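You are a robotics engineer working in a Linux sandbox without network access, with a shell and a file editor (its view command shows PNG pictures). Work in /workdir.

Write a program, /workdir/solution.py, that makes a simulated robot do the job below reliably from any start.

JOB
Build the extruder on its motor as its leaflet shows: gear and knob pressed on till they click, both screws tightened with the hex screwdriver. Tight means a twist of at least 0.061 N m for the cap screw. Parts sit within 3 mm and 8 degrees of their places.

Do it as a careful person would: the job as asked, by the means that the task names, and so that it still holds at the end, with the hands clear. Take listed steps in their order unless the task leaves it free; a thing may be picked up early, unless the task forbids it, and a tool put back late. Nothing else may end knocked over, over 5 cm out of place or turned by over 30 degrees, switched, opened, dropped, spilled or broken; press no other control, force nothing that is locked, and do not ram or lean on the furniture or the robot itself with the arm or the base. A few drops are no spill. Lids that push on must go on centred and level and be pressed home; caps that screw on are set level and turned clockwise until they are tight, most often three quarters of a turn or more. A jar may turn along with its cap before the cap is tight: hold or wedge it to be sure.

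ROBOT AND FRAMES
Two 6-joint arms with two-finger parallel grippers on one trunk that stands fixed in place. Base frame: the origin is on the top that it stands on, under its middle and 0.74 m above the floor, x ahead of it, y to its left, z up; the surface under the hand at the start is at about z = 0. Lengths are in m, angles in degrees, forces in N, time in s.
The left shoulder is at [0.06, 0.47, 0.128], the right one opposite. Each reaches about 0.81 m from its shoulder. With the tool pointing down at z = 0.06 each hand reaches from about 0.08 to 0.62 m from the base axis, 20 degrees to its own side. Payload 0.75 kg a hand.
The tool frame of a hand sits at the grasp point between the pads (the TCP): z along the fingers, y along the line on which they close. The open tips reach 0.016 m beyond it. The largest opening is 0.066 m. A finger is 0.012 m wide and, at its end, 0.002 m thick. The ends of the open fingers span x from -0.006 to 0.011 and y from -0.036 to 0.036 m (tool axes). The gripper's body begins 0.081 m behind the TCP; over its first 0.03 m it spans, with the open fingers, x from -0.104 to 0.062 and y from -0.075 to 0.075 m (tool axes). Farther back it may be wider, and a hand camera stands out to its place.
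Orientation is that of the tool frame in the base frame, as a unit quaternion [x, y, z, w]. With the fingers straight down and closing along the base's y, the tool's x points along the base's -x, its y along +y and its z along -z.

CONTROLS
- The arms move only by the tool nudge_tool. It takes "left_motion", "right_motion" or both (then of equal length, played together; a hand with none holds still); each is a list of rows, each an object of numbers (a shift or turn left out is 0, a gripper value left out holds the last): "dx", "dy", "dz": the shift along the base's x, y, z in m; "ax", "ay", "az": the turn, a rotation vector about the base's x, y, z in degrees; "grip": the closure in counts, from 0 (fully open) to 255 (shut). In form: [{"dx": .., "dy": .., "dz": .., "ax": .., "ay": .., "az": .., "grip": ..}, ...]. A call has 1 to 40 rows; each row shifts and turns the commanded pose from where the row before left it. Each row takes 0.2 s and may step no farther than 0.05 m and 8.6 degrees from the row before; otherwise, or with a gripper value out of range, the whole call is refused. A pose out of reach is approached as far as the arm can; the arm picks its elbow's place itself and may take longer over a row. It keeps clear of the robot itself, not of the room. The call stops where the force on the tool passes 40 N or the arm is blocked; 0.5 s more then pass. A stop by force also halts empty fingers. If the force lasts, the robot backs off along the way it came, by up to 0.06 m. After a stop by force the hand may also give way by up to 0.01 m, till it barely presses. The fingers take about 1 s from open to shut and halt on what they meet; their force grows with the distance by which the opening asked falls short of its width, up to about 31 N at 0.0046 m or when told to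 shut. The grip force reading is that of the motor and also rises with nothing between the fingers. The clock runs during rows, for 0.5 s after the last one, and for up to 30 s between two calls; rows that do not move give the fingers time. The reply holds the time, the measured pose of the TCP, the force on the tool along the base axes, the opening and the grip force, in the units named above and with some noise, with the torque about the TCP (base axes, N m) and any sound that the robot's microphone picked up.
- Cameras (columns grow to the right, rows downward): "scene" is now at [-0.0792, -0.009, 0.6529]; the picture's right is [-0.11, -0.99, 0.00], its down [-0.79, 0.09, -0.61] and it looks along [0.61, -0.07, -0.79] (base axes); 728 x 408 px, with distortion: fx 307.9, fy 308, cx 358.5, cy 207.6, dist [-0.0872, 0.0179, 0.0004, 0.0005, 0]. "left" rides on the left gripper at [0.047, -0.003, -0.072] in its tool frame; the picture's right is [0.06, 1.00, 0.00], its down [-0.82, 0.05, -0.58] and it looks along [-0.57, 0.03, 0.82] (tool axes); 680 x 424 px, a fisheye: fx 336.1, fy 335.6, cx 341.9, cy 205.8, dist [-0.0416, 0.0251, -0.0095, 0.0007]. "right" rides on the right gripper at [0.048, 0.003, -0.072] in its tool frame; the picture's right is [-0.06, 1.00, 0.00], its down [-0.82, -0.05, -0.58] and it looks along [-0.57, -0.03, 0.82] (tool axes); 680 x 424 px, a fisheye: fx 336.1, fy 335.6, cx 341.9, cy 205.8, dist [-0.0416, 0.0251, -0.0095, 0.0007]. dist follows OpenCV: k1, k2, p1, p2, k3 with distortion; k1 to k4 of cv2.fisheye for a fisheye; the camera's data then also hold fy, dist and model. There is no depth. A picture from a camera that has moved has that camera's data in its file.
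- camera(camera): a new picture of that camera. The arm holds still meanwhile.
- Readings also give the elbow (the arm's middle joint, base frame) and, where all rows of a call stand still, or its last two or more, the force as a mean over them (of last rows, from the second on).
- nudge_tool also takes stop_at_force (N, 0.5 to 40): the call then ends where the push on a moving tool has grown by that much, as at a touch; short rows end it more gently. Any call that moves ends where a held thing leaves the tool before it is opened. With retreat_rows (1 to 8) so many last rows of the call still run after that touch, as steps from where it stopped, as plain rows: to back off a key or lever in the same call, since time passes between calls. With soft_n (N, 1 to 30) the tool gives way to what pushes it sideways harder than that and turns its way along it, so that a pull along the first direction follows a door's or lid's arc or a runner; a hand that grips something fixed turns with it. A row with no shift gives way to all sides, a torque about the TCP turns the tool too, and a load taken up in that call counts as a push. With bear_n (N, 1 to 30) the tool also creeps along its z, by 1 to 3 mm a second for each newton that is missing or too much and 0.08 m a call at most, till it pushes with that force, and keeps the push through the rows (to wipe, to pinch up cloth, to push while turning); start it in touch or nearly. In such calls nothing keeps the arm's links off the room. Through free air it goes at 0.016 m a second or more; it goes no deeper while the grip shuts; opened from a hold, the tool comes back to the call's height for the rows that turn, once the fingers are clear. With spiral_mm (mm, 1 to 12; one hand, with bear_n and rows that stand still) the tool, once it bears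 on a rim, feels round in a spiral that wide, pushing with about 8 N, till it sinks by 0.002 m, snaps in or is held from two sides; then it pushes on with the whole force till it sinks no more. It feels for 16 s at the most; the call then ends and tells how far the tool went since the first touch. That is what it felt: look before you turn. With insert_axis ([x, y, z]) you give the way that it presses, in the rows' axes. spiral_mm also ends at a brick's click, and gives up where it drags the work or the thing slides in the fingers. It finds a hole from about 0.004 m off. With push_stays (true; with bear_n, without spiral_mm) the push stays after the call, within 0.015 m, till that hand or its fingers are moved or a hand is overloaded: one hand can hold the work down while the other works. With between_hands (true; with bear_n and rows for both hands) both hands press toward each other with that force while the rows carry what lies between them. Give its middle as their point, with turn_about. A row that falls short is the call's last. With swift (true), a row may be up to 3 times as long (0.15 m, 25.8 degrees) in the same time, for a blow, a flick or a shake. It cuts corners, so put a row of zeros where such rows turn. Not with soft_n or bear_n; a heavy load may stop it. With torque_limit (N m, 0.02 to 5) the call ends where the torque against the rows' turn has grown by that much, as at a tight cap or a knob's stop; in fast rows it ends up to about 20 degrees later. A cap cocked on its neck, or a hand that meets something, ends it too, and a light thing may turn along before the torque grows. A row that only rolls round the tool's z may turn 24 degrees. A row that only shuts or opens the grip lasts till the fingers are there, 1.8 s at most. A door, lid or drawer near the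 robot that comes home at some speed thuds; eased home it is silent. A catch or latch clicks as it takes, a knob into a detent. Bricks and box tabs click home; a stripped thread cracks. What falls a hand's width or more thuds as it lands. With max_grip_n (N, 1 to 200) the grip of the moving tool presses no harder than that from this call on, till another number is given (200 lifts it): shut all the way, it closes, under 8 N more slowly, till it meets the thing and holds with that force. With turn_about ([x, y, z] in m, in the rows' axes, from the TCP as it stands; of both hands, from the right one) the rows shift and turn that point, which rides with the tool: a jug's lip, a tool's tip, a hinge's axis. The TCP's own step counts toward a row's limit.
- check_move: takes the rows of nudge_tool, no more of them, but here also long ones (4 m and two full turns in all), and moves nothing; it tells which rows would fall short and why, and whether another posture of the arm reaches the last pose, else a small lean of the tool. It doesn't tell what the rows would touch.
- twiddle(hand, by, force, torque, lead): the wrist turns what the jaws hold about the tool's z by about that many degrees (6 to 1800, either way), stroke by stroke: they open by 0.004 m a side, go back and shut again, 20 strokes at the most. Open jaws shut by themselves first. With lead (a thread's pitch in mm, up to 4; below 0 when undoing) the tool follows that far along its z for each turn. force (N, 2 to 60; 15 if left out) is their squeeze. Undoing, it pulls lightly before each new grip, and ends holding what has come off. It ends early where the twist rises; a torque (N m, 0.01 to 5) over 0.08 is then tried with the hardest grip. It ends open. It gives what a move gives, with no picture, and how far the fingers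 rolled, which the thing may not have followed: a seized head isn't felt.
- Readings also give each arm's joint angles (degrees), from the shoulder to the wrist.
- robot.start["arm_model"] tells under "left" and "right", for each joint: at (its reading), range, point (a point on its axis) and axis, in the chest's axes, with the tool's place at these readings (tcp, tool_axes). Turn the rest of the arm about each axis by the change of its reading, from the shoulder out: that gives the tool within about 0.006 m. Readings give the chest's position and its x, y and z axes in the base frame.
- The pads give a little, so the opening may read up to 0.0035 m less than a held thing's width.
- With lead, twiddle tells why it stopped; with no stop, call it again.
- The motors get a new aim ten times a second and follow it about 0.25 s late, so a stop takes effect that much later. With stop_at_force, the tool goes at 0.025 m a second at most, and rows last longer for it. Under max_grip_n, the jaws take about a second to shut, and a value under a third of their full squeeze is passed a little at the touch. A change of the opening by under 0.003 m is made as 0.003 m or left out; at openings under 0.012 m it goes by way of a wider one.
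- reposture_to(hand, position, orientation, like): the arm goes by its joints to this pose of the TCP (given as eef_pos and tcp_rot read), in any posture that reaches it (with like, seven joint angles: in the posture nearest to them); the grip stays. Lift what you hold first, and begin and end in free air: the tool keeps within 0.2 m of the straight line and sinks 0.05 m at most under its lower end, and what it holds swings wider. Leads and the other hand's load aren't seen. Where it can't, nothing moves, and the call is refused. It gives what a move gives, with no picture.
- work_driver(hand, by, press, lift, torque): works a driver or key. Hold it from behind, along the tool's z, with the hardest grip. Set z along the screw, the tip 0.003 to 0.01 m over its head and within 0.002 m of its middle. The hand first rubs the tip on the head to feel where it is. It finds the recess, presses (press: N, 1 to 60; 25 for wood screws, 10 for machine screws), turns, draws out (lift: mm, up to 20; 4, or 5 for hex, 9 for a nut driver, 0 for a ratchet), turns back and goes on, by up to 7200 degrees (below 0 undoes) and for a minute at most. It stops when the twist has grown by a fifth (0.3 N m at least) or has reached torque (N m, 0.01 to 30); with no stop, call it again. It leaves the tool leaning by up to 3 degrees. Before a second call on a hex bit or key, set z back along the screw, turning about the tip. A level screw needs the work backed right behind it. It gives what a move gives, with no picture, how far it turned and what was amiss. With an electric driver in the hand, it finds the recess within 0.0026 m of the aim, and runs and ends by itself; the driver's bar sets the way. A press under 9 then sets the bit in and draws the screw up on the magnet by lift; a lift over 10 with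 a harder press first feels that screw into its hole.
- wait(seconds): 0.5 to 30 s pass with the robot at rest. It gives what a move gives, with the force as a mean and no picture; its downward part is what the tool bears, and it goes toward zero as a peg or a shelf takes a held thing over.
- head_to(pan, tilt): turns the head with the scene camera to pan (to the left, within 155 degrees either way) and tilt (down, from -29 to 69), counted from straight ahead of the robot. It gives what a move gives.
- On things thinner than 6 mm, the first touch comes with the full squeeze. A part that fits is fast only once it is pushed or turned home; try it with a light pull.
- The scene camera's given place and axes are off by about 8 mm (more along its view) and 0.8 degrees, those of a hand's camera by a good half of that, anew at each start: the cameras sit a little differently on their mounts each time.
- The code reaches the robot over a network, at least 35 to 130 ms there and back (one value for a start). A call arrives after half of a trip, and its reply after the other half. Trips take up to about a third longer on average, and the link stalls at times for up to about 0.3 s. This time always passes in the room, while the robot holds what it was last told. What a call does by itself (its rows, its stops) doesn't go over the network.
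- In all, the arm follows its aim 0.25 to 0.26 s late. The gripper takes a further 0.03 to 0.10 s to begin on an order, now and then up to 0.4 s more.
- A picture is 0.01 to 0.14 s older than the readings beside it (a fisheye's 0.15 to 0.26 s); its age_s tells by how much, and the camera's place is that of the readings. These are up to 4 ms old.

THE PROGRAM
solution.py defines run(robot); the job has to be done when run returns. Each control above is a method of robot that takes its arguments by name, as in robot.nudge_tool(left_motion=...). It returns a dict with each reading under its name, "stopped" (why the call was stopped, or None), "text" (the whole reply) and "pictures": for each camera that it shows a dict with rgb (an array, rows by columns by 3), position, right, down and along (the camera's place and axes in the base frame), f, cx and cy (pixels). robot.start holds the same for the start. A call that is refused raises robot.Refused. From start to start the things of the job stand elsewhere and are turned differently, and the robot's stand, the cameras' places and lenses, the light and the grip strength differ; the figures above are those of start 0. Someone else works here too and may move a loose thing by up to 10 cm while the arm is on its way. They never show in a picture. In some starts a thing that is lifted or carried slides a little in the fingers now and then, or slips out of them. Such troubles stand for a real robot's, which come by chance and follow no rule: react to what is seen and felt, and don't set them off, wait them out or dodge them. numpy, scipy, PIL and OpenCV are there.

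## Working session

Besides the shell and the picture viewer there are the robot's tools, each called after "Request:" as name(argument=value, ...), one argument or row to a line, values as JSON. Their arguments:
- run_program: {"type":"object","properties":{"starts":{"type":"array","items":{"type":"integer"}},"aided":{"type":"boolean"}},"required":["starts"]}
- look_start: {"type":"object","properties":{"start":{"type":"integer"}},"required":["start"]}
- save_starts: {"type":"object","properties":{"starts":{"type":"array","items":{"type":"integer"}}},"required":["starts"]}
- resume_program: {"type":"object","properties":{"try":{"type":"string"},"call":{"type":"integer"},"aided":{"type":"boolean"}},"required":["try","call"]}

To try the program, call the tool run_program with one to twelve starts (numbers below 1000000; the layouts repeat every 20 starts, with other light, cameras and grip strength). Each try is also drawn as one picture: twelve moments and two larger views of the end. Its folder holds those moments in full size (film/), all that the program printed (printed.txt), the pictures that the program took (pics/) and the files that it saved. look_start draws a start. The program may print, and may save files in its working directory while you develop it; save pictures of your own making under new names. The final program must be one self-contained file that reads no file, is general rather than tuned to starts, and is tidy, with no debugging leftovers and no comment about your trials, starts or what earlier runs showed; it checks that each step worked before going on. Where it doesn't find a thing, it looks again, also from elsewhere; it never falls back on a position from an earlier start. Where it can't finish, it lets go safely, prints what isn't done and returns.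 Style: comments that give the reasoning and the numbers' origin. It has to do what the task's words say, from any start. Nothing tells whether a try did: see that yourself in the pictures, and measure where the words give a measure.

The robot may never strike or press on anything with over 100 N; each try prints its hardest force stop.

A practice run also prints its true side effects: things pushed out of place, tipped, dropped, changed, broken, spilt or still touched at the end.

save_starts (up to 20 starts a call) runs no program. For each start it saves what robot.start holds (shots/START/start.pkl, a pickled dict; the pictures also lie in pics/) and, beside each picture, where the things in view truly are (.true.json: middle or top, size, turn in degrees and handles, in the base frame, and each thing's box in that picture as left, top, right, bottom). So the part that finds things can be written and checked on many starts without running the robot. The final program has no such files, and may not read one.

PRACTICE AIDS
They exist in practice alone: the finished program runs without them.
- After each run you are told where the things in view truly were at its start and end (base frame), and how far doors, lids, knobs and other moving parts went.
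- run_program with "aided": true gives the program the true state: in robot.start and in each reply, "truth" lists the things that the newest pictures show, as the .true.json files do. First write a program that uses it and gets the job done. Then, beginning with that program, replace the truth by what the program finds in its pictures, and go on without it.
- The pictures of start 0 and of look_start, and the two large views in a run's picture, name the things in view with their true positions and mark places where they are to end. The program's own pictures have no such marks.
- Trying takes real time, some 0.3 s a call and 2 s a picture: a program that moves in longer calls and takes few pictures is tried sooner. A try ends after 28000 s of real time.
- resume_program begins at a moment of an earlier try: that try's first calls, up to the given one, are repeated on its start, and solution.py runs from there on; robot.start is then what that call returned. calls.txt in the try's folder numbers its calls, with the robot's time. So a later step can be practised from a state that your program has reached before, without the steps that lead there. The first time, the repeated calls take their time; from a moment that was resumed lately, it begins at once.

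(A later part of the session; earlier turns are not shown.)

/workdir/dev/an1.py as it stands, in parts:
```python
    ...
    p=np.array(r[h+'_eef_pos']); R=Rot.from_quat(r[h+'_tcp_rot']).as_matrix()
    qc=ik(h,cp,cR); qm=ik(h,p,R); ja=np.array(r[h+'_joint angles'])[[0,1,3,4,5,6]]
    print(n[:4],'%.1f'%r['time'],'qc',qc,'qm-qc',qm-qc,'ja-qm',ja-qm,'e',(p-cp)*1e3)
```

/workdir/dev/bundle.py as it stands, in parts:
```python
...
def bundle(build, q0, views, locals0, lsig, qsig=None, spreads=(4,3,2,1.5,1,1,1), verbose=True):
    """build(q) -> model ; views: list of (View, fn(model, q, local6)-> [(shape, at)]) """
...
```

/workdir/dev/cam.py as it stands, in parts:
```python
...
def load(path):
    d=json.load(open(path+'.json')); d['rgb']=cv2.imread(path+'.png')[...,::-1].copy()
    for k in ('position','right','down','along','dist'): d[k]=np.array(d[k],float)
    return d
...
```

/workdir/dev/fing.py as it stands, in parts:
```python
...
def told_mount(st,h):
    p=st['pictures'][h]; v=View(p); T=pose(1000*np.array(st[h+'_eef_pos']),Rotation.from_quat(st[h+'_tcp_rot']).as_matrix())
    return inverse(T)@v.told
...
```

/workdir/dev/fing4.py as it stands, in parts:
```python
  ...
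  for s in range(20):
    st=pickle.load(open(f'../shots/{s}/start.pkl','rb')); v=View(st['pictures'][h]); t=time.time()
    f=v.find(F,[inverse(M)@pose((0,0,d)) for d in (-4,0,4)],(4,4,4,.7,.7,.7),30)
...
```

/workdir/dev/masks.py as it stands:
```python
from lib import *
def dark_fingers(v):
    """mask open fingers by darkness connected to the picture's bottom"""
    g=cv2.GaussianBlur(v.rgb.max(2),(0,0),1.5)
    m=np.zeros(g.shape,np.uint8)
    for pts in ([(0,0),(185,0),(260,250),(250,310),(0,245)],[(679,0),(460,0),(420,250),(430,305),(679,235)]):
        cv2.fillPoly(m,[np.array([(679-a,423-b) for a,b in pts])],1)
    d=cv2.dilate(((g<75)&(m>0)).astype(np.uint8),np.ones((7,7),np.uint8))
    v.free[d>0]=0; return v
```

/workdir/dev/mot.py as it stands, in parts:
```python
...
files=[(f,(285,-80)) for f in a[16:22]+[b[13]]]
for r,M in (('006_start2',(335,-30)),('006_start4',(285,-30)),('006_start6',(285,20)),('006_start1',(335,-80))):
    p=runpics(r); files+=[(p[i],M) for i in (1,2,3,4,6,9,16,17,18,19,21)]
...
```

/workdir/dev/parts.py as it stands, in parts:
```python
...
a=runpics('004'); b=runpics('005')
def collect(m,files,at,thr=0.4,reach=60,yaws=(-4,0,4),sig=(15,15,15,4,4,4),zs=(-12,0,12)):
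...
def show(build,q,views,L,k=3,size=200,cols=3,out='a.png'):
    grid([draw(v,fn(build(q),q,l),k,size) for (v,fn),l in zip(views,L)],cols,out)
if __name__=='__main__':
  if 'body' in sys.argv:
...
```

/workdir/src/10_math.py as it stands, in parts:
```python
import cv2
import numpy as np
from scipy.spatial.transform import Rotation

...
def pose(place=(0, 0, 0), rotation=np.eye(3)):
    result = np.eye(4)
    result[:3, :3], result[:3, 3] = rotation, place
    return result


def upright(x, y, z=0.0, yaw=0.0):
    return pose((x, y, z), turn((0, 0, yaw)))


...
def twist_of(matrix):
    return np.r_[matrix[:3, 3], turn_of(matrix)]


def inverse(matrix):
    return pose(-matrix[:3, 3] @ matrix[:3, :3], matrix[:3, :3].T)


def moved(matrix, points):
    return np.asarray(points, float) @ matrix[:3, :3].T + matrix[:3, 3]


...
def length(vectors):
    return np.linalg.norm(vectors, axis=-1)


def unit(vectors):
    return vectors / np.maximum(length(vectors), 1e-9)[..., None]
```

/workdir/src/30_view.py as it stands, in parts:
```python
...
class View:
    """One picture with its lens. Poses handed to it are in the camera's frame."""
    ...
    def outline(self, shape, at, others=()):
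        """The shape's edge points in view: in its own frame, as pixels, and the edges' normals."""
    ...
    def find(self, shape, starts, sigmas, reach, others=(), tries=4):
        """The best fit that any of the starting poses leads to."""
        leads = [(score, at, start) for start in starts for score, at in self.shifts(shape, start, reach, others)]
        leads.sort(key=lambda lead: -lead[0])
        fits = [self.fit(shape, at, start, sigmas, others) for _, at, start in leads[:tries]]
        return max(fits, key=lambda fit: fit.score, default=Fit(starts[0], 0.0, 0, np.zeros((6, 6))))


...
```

View /workdir/dev/a.png

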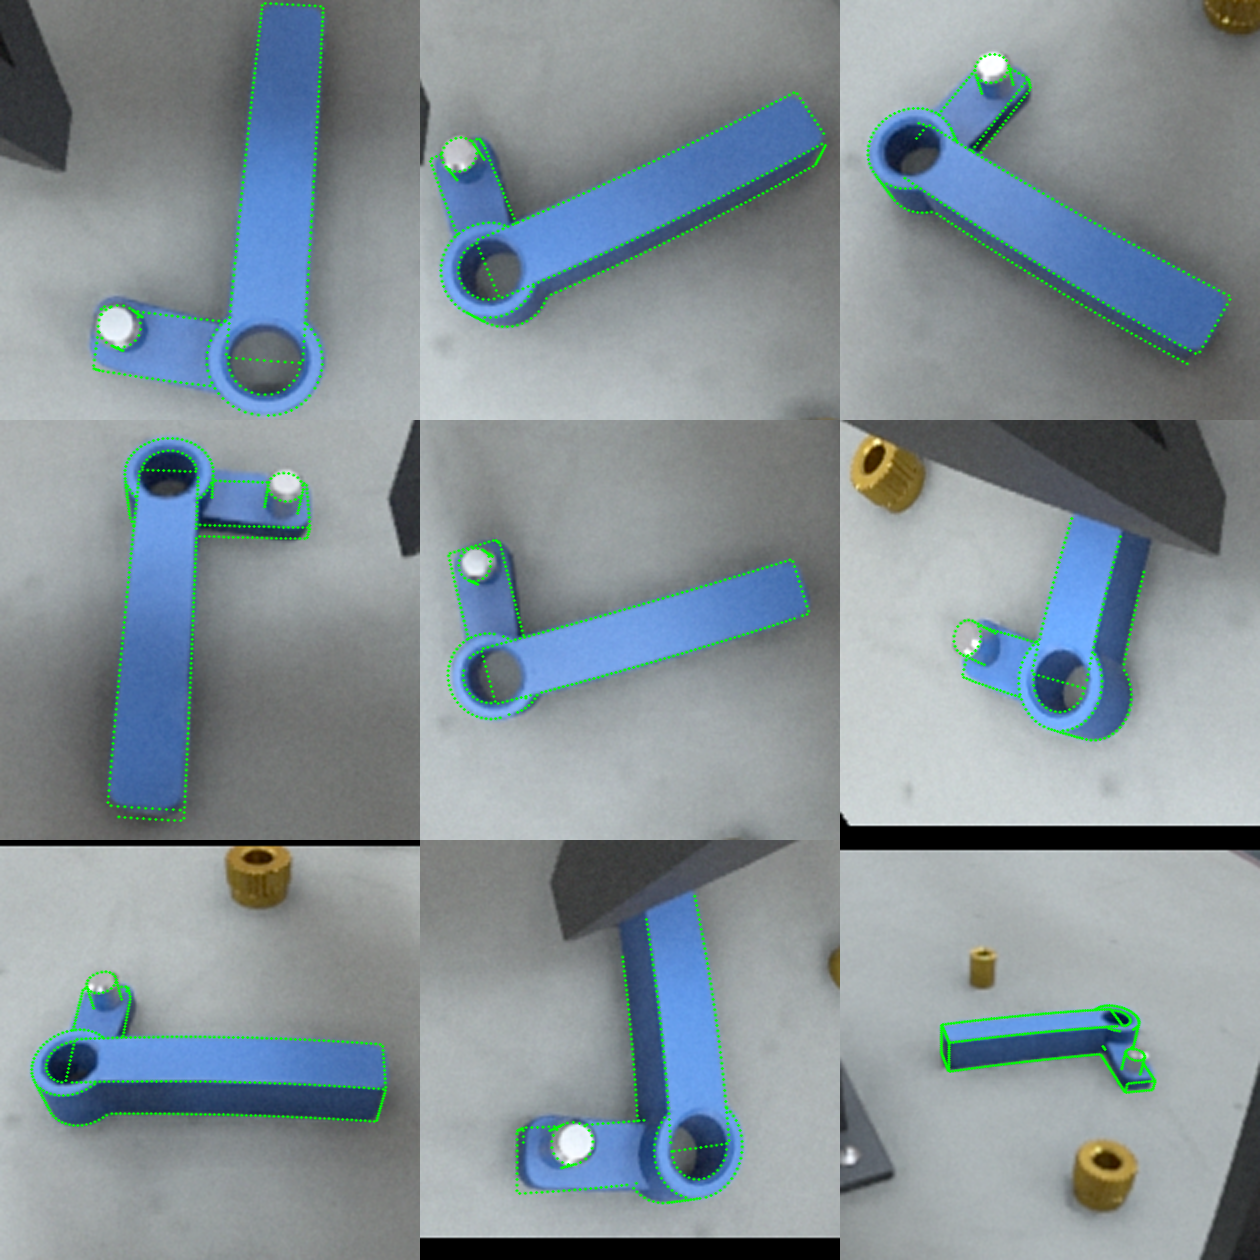

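View /workdir/dev/b.png

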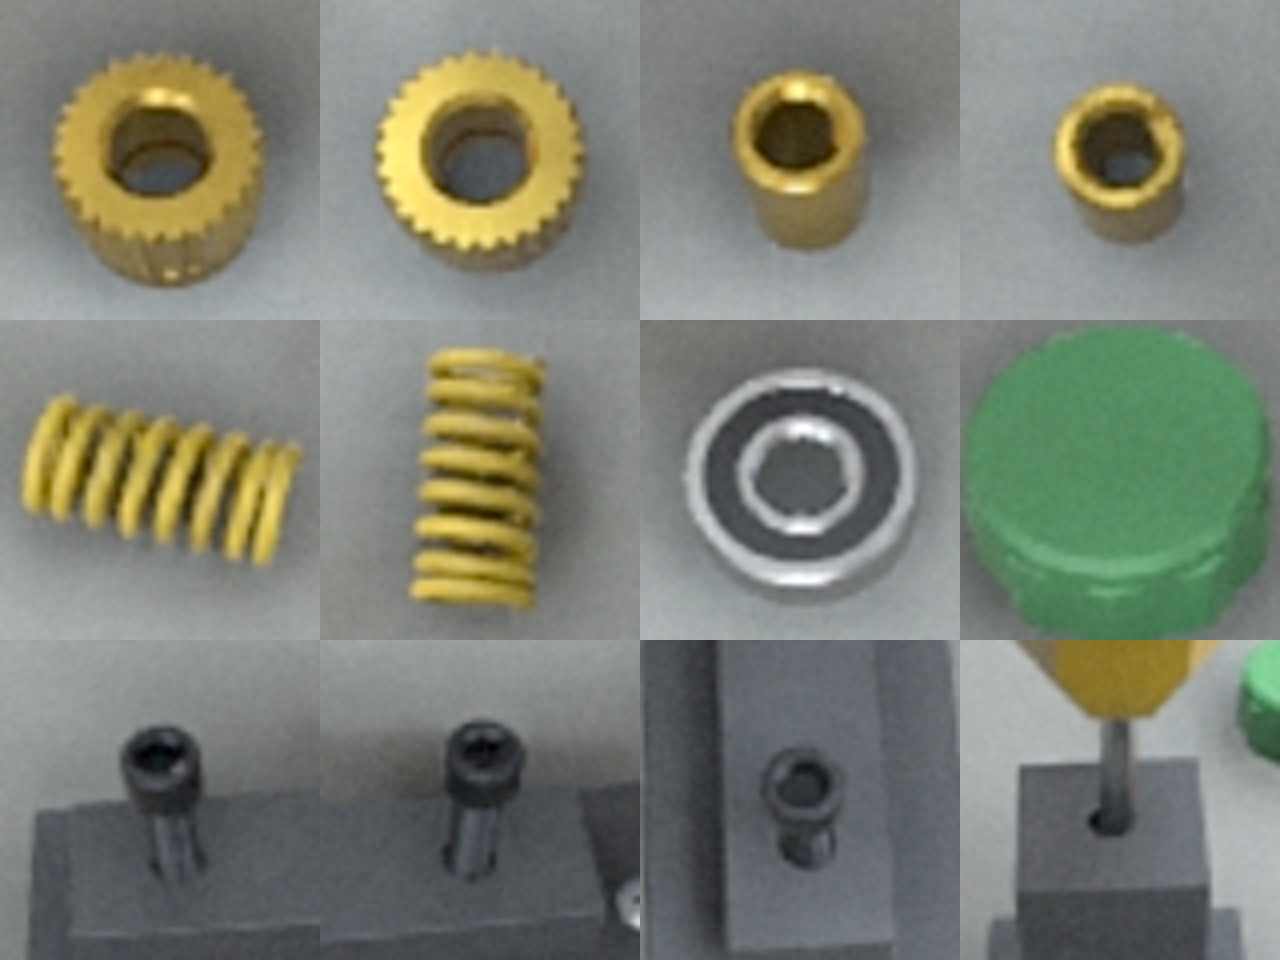

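```bash
cd /workdir; cat > src/20_shape.py <<'EOF'


# ---------------------------------------------------------------------------------------------
# Shapes: what the things look like, as edges to find and as solids that hide them
# ---------------------------------------------------------------------------------------------

class Solid:
    """A convex solid given by its corners. Its edges are looked for unless it is plain."""

    def __init__(self, corners, plain=False):
        self.corners, self.plain = np.array(corners, float), plain
        planes = ConvexHull(self.corners).equations
        planes = planes[np.unique(np.round(planes, 3) + 0.0, axis=0, return_index=True)[1]]
        self.normals, self.offsets = planes[:, :3], planes[:, 3]

    def heights(self, points):
        return points @ self.normals.T + self.offsets

    def distance(self, points):
        """How far outside the points lie (too little near a corner); below zero inside."""
        return self.heights(points).max(-1)

    def hides(self, points, way, margin):
        rate = way @ self.normals.T
        at = (margin - self.heights(points)) / np.where(np.abs(rate) < 1e-9, 1e-9, rate)
        leaves = rate > -1e-9
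        return np.where(leaves, 0, at).max(1, initial=0) < np.where(leaves, at, 1).min(1, initial=1)

    def edges(self, spacing):
        on = np.abs(self.heights(self.corners)) < 0.01
        return [line(*self.corners[on[:, i] & on[:, j]], spacing, self.normals[i], self.normals[j])
                for i, j in combinations(range(len(self.normals)), 2) if np.sum(on[:, i] & on[:, j]) == 2]

    def sides(self, eye, spacing):
        return []


class Post:
    """A cylinder along z."""

    def __init__(self, x, y, radius, low, high, plain=False):
        self.middle, self.radius, self.low, self.high, self.plain = np.array([x, y], float), radius, low, high, plain
        self.corners = np.r_[polygon(8, radius, low), polygon(8, radius, high)] + (x, y, 0)

    def distance(self, points):
        return np.maximum(length(points[..., :2] - self.middle) - self.radius,
                          np.maximum(self.low - points[..., 2], points[..., 2] - self.high))

    def hides(self, points, way, margin):
        off, square = points[:, :2] - self.middle, np.sum(way[:, :2] ** 2, 1) + 1e-9
        nearest = -np.sum(off * way[:, :2], 1) / square
        half = np.sqrt(np.maximum(nearest ** 2 - (np.sum(off ** 2, 1) - (self.radius + margin) ** 2) / square, 0))
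        ends = (np.array([[self.low - margin], [self.high + margin]]) - points[:, 2]) / (way[:, 2] + 1e-9)
        return (np.maximum(np.maximum(ends.min(0), nearest - half), 0)
                < np.minimum(np.minimum(ends.max(0), nearest + half), 1))

    def edges(self, spacing):
        return [circle(*self.middle, self.radius, z, spacing, face) for z, face in ((self.low, -1), (self.high, 1))]

    def sides(self, eye, spacing):
        """The two lines along which the eye grazes the cylinder."""
        off = eye[:2] - self.middle
        if length(off) < 1.5 * self.radius:
            return []
        angles = np.arctan2(off[1], off[0]) + np.array([1, -1]) * np.arccos(self.radius / length(off))
        feet = self.middle + self.radius * np.c_[np.cos(angles), np.sin(angles)]
        return [line((*foot, self.low), (*foot, self.high), spacing) for foot in feet]


def box(x0, x1, y0, y1, z0, z1, yaw=0.0, plain=False):
    return Solid(moved(upright(0, 0, 0, yaw), list(product((x0, x1), (y0, y1), (z0, z1)))), plain)


def polygon(count, radius, z):
    angles = np.arange(count) * 2 * np.pi / count
    return np.c_[radius * np.cos(angles), radius * np.sin(angles), np.full(count, float(z))]


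def line(start, end, spacing, one=np.zeros(3), other=np.zeros(3)):
    """Points along an edge, with its direction and the normals of the two faces that meet in it."""
    start, end = np.array(start, float), np.array(end, float)
    count = max(1, int(length(end - start) / spacing))
    points = start + (np.arange(count)[:, None] + 0.5) / count * (end - start)
    return (points, *(np.tile(v, (count, 1)) for v in (unit(end - start), one, other)))


def circle(x, y, radius, z, spacing, face=0):
    out = polygon(max(16, int(2 * np.pi * radius / spacing)), 1.0, 0.0)
    return ([x, y, z] + radius * out, np.cross([0, 0, 1], out), out * abs(face), np.tile([0.0, 0.0, face], (len(out), 1)))


class Shape:
    """A rigid thing made of solids, with rings (x, y, radius, z) and lines marked on it."""

    def __init__(self, solids=(), rings=(), lines=(), spacing=1.2):
        self.solids, self.spacing = list(solids), spacing
        parts = []
        for points, along, one, other in (e for s in self.solids if not s.plain for e in s.edges(spacing)):
            # Where two solids are flush or run into each other there is no edge to see.
            real = np.all([self.distance(points + 0.15 * unit(side)) > 0
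                           for side in (one + other, one - 0.9 * other * np.sum(one * other, 1)[:, None] - 0.5 * other,
                                        other - 0.9 * one * np.sum(one * other, 1)[:, None] - 0.5 * one)], axis=0)
            parts.append((points[real], along[real], one[real], other[real]))
        parts += [circle(*ring, spacing) for ring in rings] + [line(a, b, spacing) for a, b in lines]
        self.points, self.along, self.one, self.other = (np.concatenate(c) for c in zip(np.zeros((4, 0, 3)), *parts))

    def distance(self, points):
        return np.min([solid.distance(points) for solid in self.solids], axis=0)

    def hides(self, points, eye, margin=-0.05):
        """Which of the points have one of the solids between them and the eye."""
        hidden = np.zeros(len(points), bool)
        for solid in self.solids:
            hidden |= solid.hides(points, eye - points, margin)
        return hidden

    def edges(self, eye):
        """Edge points, their directions, whether each is seen from the eye, and whether it is a fold
        between two faces in view, which has less contrast than an outline."""
        sides = [side for s in self.solids if not s.plain for side in s.sides(eye, self.spacing)]
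        points, along, one, other = (np.concatenate(c) for c in zip((self.points, self.along, self.one, self.other), *sides))
        one, other = np.sum((eye - points) * one, 1), np.sum((eye - points) * other, 1)
        return points, along, (np.maximum(one, other) >= 0) & ~self.hides(points, eye), (one > 0) & (other > 0)
EOF
sed -i 's/^import cv2$/from itertools import combinations, product\n\nimport cv2/; s/^from scipy.spatial.transform import Rotation/from scipy.spatial import ConvexHull\nfrom scipy.spatial.transform import Rotation/' src/10_math.py
cd dev; cat > p2.py <<'EOF'
from parts import *
if 'lever' in sys.argv:
    def build(q):
        return Shape([box(-q['a'],q['a'],6.9,q['L'],0,q['H']),box(q['sx'],-6.9,q['s0'],q['s1'],0,q['sz'],q['yaw']),Post(0,0,q['R'],0,q['H']),Post(q['px'],q['py'],q['pr'],q['sz'],q['pz'])],
            rings=[(0,0,q['ri'],q['H'])],spacing=1.0)
    q0=dict(a=5.6,L=66,H=12.8,sx=-29,s0=-5.6,s1=5.6,sz=4.3,yaw=-7,R=8.8,px=-23.3,py=2.9,pr=3.5,pz=13.5,ri=6.3)
    at=upright(178,-60,0,-98)@pose((10.4,-29,0))
    views=collect(build(q0),a[21:26]+b[2:4]+[b[0],a[13]],at,thr=0.3,yaws=(-6,0,6))
    q,L=bundle(build,q0,views,[np.zeros(6)]*len(views),(5,5,5,3,3,3),dict(L=0.001),spreads=(3,2,1.5,1,1,1,1))
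    show(build,q,views,L,k=2,size=200,cols=5)
if 'holder' in sys.argv:
    # frame: origin under the driver's hole, base axes
    def build(q):
        return Shape([box(-q['bw'],q['bw'],q['b0'],q['b1'],0,q['bz']),box(-q['sw'],q['sw'],q['s0'],q['s1'],q['bz'],q['sz']),box(-q['dw'],q['dw'],-q['dl'],q['dl'],q['bz'],q['dz'])],
            rings=[(0,q['ry'],q['rr'],q['bz']+.4),(0,0,q['hr'],q['dz'])],spacing=1.2)
    q0=dict(bw=17,b0=-19,b1=93,bz=3,sw=8.5,s0=36,s1=92,sz=18,dw=11,dl=11,dz=40,ry=23,rr=3.4,hr=2.8)
    views=collect(build(q0),b[8:12]+[b[6]],upright(344,-331),thr=0.15,yaws=(-3,0,3),sig=(10,10,10,2,2,2))
    q,L=bundle(build,q0,views,[np.zeros(6)]*len(views),(5,5,5,2,2,2),dict(s1=0.001),spreads=(6,5,4,3,2,1.5,1,1,1,1))
    show(build,q,views,L,k=2,size=300,cols=3,out='b.png')
EOF
python3 p2.py lever holder
```

```text
004_start0/pics/107_right.png 0.61 304 [-4.69 -3.44 -3.15  2.85 -3.74  1.02]
004_start0/pics/112_right.png 0.57 383 [-3.13 -2.8  -2.61  2.24  1.46  0.89]
004_start0/pics/117_right.png 0.56 397 [-2.59 -0.02 -0.9   5.5   1.67  0.14]
004_start0/pics/122_right.png 0.56 346 [-4.55  0.86 -1.16 -1.    1.17  0.66]
004_start0/pics/126_right.png 0.62 288 [-4.21 -2.25  1.95 -5.81  1.51  1.67]
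005_start0/pics/020_right.png 0.6 252 [-4.25 -4.9   0.87  1.8   2.37  1.41]
005_start0/pics/026_right.png 0.66 381 [-2.61 -3.32 -0.61  1.49  2.37  1.13]
005_start0/pics/008_right.png 0.65 308 [-6.6  -2.72 -2.15  3.07  0.83  1.94]
004_start0/pics/064_left.png 0.69 401 [ 3.41 -9.89 -6.93  0.39 -1.42 -2.23]
a=5.85(0.02) L=66.00(0.00) H=12.62(0.11) sx=-29.16(0.12) s0=-6.56(0.15) s1=5.05(0.12) sz=5.49(0.14) yaw=-7.63(0.36) R=8.81(0.04) px=-23.42(0.09) py=3.02(0.08) pr=3.60(0.04) pz=12.57(0.17) ri=6.52(0.03)
[(0.33, 0.62), (0.28, 0.66), (0.27, 0.69), (0.34, 0.66), (0.31, 0.66), (0.27, 0.66), (0.24, 0.71), (0.26, 0.7), (0.26, 0.72)]
005_start0/pics/056_right.png 0.5 363 [-5.84 10.19 10.01 -0.3   4.46  1.25]
005_start0/pics/062_right.png 0.44 504 [ 4.14 13.26 12.13 -0.25  0.33  0.45]
005_start0/pics/068_right.png 0.62 479 [-13.72  12.11  12.96  -1.95  -2.54   0.47]
005_start0/pics/073_right.png 0.46 456 [ 6.61 -0.64 -8.37  2.11 -1.26  1.18]
005_start0/pics/044_right.png 0.69 135 [  3.06   5.56 -10.44  -0.54   0.04   0.81]
bw=19.39(0.09) b0=-20.98(0.28) b1=95.86(0.22) bz=-0.07(0.40) sw=8.66(0.06) s0=35.92(0.23) s1=92.00(0.00) sz=16.53(0.19) dw=11.38(0.06) dl=11.60(0.08) dz=40.52(0.27) ry=21.32(0.30) rr=2.78(0.16) hr=2.71(0.15)
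[(0.23, 0.6), (0.22, 0.74), (0.23, 0.69), (0.28, 0.37), (0.09, 0.72)]
```

View /workdir/dev/b.png

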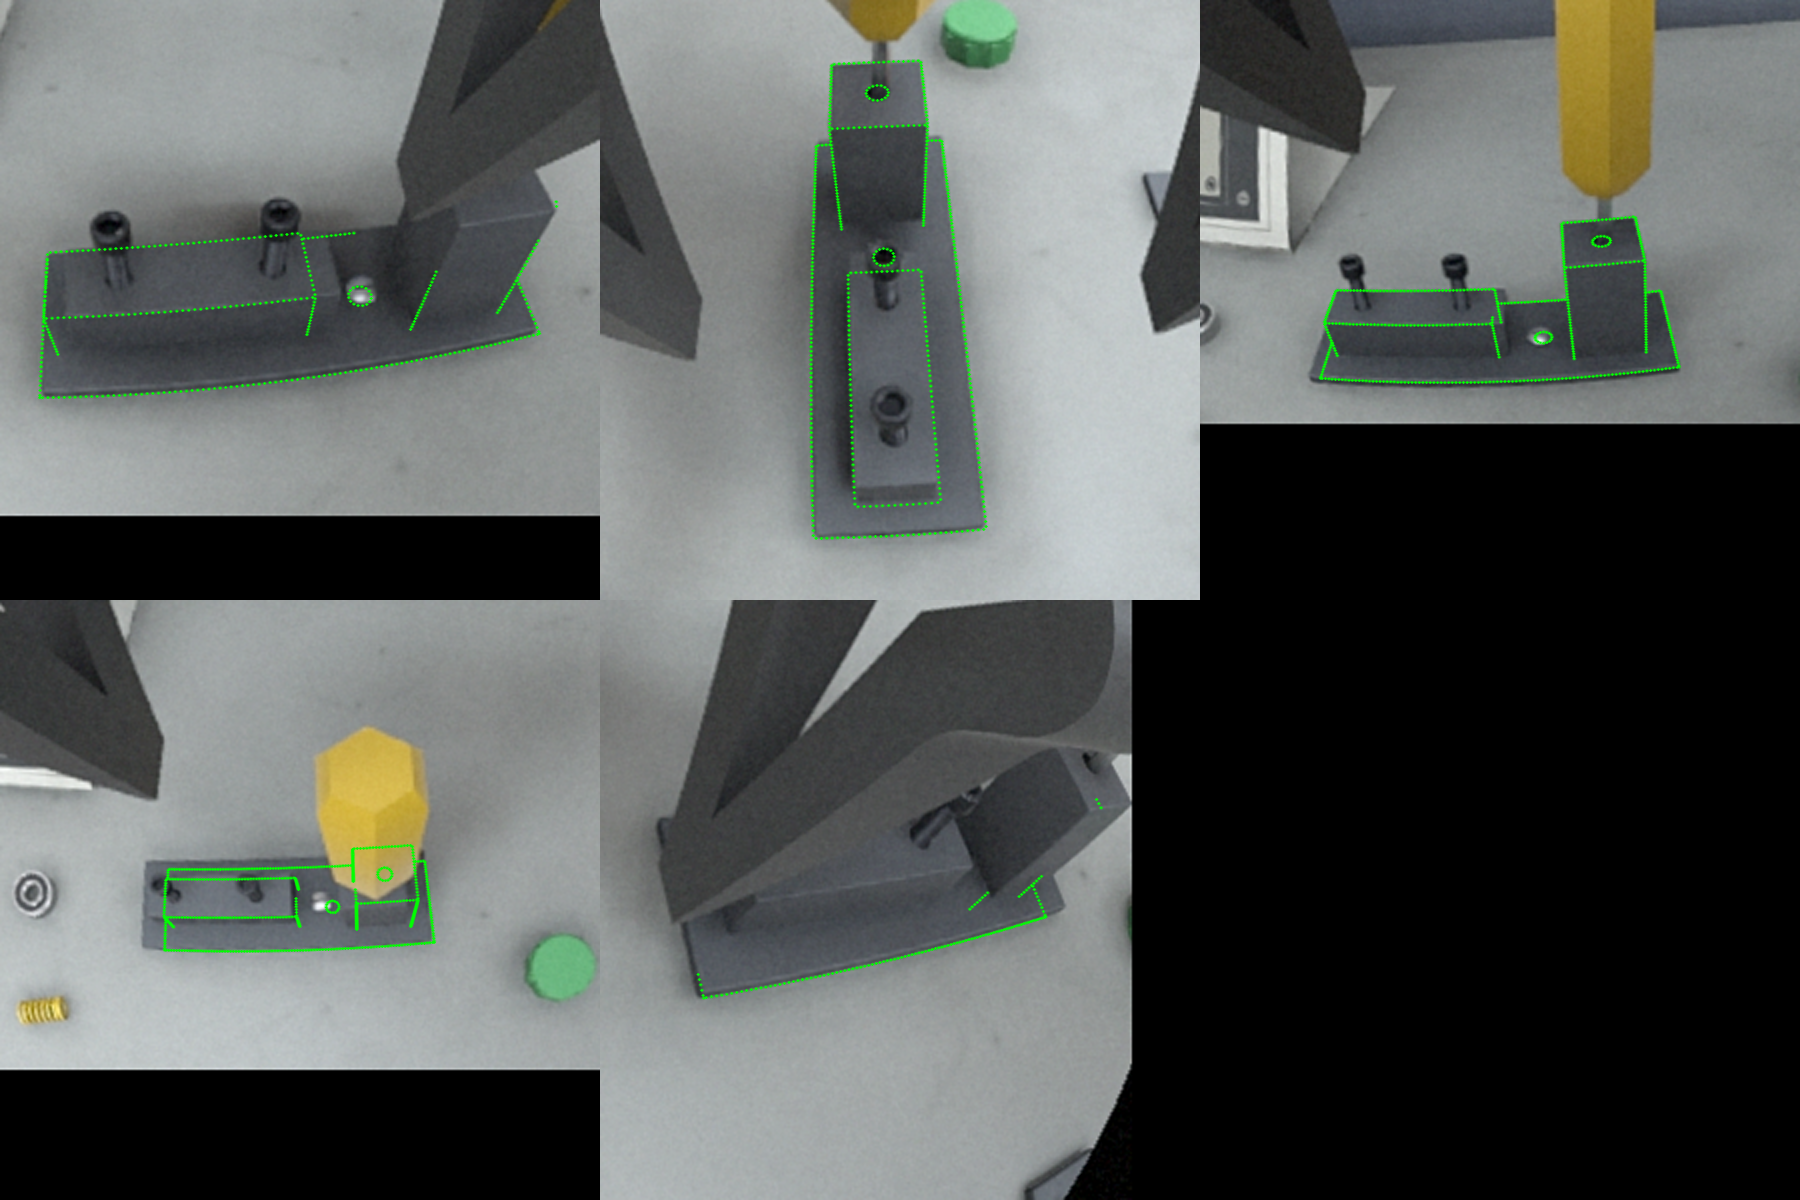

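```bash
cd /workdir/dev; cat > kin0.py <<'EOF'
from lib import *
from masks import *
k=23.52/23.8
MOTOR=Shape([box(-42.32*k,42.32*k,-55.46*k,55.46*k,0,3.38*k),box(-34.1*k,34.1*k,-34.1*k,34.1*k,3.38*k,28.47*k),box(-27.7,27.7,-27.7,27.7,28.5,52,plain=True),box(-28.9*k,28.9*k,-28.9*k,28.9*k,52.95*k,59.68*k),
   Post(0,0,3.92*k,59.68*k,98.1*k),Post(23.52,-23.52,2.91*k,59.68*k,88.3*k)],rings=[(-23.52,s*23.52,2.15,59.68*k) for s in (1,-1)]+[(i*30.85*k,j*45.72*k,3.4,3.75) for i in (1,-1) for j in (1,-1)])
def reading(r,h): return pose(1000*np.array(r[h+'_eef_pos']),Rotation.from_quat(r[h+'_tcp_rot']).as_matrix())
if __name__=='__main__':
  out={}
  for run,M in (('006_start2',(343,-30)),('006_start4',(293,-30)),('006_start6',(293,20)),('006_start1',(343,-80))):
    st,log=pickle.load(open(f'../runs/{run}/log.pkl','rb')); last=st; prev=st; out[run]=[]
    for n,kw,r in log:
        if n!='camera': prev=last; last=r; continue
        h=kw['camera']; v=dark_fingers(View(r['pictures'][h])); T=inverse(v.told)@upright(*M)
        ft=v.find(MOTOR,[T@upright(0,0,z,y) for z in (-18,-6,6,18) for y in (-4,0,4)],(15,15,15,3,3,3),60,tries=10)
        out[run].append(dict(h=h,told=v.told,tool=reading(last,h),q=np.array(last[h+'_joint angles']),qprev=np.array(prev[h+'_joint angles']),at=ft.at,score=ft.score,count=ft.count,info=ft.information,M=M))
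        print(run[4:],h,round(ft.score,2),ft.count,twist_of(upright(*M)@inverse(ft.at)@inverse(v.told)@pose(v.told[:3,3]))-np.r_[v.told[:3,3],0,0,0])
  pickle.dump(out,open('kin0.pkl','wb'))
EOF
python3 kin0.py | head -52; python3 -c "
import pickle;st=pickle.load(open('../shots/0/start.pkl','rb'));print(st['arm_model']['right'])"
```

```text
start2 right 0.6 812 [  4.4  -17.83   5.64  -0.08   2.11   4.01]
start2 right 0.62 796 [ 8.56 -3.88  3.68 -0.47  2.73  2.96]
start2 right 0.65 825 [10.32  3.08  4.98 -1.98  1.19  4.64]
start2 right 0.67 891 [14.82 -9.4   1.96 -2.12  2.16  4.09]
start2 right 0.7 891 [ 11.75 -14.33   1.69  -2.41   2.02   4.16]
start2 right 0.68 882 [10.84 -4.15  1.96 -1.91  1.36  2.97]
start2 right 0.7 691 [ 4.58 -4.71  0.77 -0.47  2.54  2.9 ]
start2 right 0.69 904 [10.31  1.01  2.24 -0.16  2.02  5.28]
start2 right 0.71 542 [ 7.45 -8.03  0.8  -0.24  2.14  4.41]
start2 right 0.59 783 [ 7.69 -8.31  3.03  0.55  1.98  2.66]
start2 right 0.52 723 [10.51 -8.13  1.36  0.16  2.89  3.97]
start2 right 0.52 727 [10.31 -7.11  1.28  0.2   2.89  3.98]
start2 right 0.55 729 [  6.99 -13.79   1.21   1.58   2.06   4.05]
start2 right 0.53 725 [  6.96 -10.36   0.24   1.22   1.96   4.12]
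start2 right 0.51 698 [ 8.61 -6.48  3.39  0.4   2.67  4.07]
start2 left 0.68 837 [-4.71 -3.88 -8.31  1.57 -2.22 -0.85]
start2 left 0.63 789 [-2.85 -0.1  -5.43  0.7  -2.78 -0.57]
start2 left 0.67 829 [ 1.04 -0.08 -4.52  1.6  -3.02 -1.38]
start2 left 0.67 824 [-2.64 -1.59 -6.83  1.26 -2.47 -2.26]
start2 left 0.73 889 [-2.46 -4.56 -8.83  1.49 -1.99 -2.03]
start2 left 0.73 873 [-1.79 -5.   -8.12  0.99 -3.24 -1.21]
start2 left 0.73 639 [ 1.54  2.12 -3.96  0.05 -2.32 -0.68]
start2 left 0.72 905 [ 0.14  0.15 -3.69  1.36 -2.62 -1.1 ]
start2 left 0.73 469 [ 1.2  -9.09 -7.92  1.36 -1.37 -1.19]
start2 left 0.66 811 [-4.22 -4.71 -7.52  1.31 -2.53 -1.04]
start4 right 0.66 795 [ 1.84 -2.28 -2.5   0.77  2.11  1.48]
start4 right 0.66 780 [ 2.62 -4.36 -4.86  1.29  1.89  0.9 ]
start4 right 0.69 828 [ 2.36 -1.24 -3.38  1.19  0.95  0.38]
start4 right 0.71 898 [ 2.91 -1.13 -4.4  -0.03  1.87  0.12]
start4 right 0.69 810 [ 5.02 -3.02 -4.76 -0.91  2.4   0.66]
start4 right 0.74 886 [ 1.19  0.81 -4.73 -0.13  1.75  0.65]
start4 right 0.78 721 [ 3.68 -4.6  -6.2   1.43  1.91  0.9 ]
start4 right 0.71 891 [ 1.83 -0.5  -3.7   1.66  1.2   1.23]
start4 right 0.73 573 [ 4.85 -0.82 -3.19  0.9   2.09  1.56]
start4 right 0.64 811 [-1.48 -4.32 -2.95  1.84  0.88  1.02]
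start4 right 0.61 749 [ 2.18 -2.02 -3.41  1.22  1.93  0.65]
start4 right 0.59 743 [ 2.15 -2.16 -3.39  1.24  1.95  0.9 ]
start4 right 0.59 744 [-2.18 -5.42 -4.98  2.32  0.78  1.08]
start4 right 0.58 737 [ 2.64 -2.24 -3.28  1.27  2.05  0.92]
start4 right 0.63 735 [ 2.01 -2.11 -3.16  1.3   1.94  0.92]
start4 left 0.7 832 [ 7.04  2.78 -5.34 -1.68  0.79 -1.02]
start4 left 0.43 729 [ -2.46 -23.54  -1.76   2.33   1.18   0.58]
start4 left 0.77 846 [  1.61 -11.16  -0.44  -0.98   0.26  -0.39]
start4 left 0.73 768 [ 6.64 -5.32 -2.52 -1.56  1.55 -0.82]
start4 left 0.75 884 [ 8.45  1.63 -4.39 -0.69  1.41 -1.46]
start4 left 0.75 874 [ 3.55 -9.9  -4.47 -1.31  0.94 -0.13]
start4 left 0.8 686 [-5.15 -2.76 -7.86 -1.56  1.17 -0.65]
start4 left 0.77 880 [  0.91 -11.79  -5.55  -1.85   0.67  -1.26]
start4 left 0.81 510 [ 4.98  8.21 -4.99 -1.58  0.38 -2.14]
start4 left 0.7 785 [ 7.81 -3.22 -3.95 -2.09  0.92 -0.26]
start6 right 0.65 840 [-5.08  5.12  4.88  2.53 -0.31 -0.81]
start6 right 0.55 734 [-6.36  3.71  4.13  2.65 -0.52 -1.28]
{'at': [49.73, 4.89, 0.0, 70.39, 0.02, 105.48, 49.4], 'range': [[-175.0, 175.0], [-104.0, 70.0], [0.0, 0.0], [2.0, 178.0], [-175.0, 175.0], [-105.0, 126.0], [-175.0, 175.0]], 'point': [[0.06, -0.47, -0.048], [0.06, -0.47, 0.0], [0.06, -0.47, 0.0], [0.1149, -0.4052, 0.2939], [0.2399, -0.2576, 0.3447], [0.3025, -0.1838, 0.3701], [0.3015, -0.1849, 0.2653]], 'axis': [[0.0, 0.0, 1.0], [-0.763, 0.6464, 0.0], [0.0, 0.0, 0.0], [-0.763, 0.6464, 0.0], [0.6252, 0.7379, 0.254], [-0.763, 0.6464, 0.0004], [-0.0089, -0.0099, -0.9999]], 'slides': [False, False, False, False, False, False, False], 'tcp': [0.3008, -0.1858, 0.1704], 'tool_axes': [[-1.0, -0.0051, 0.0081], [-0.0051, 0.9999, -0.0098], [-0.0081, -0.0099, -0.9999]]}
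```

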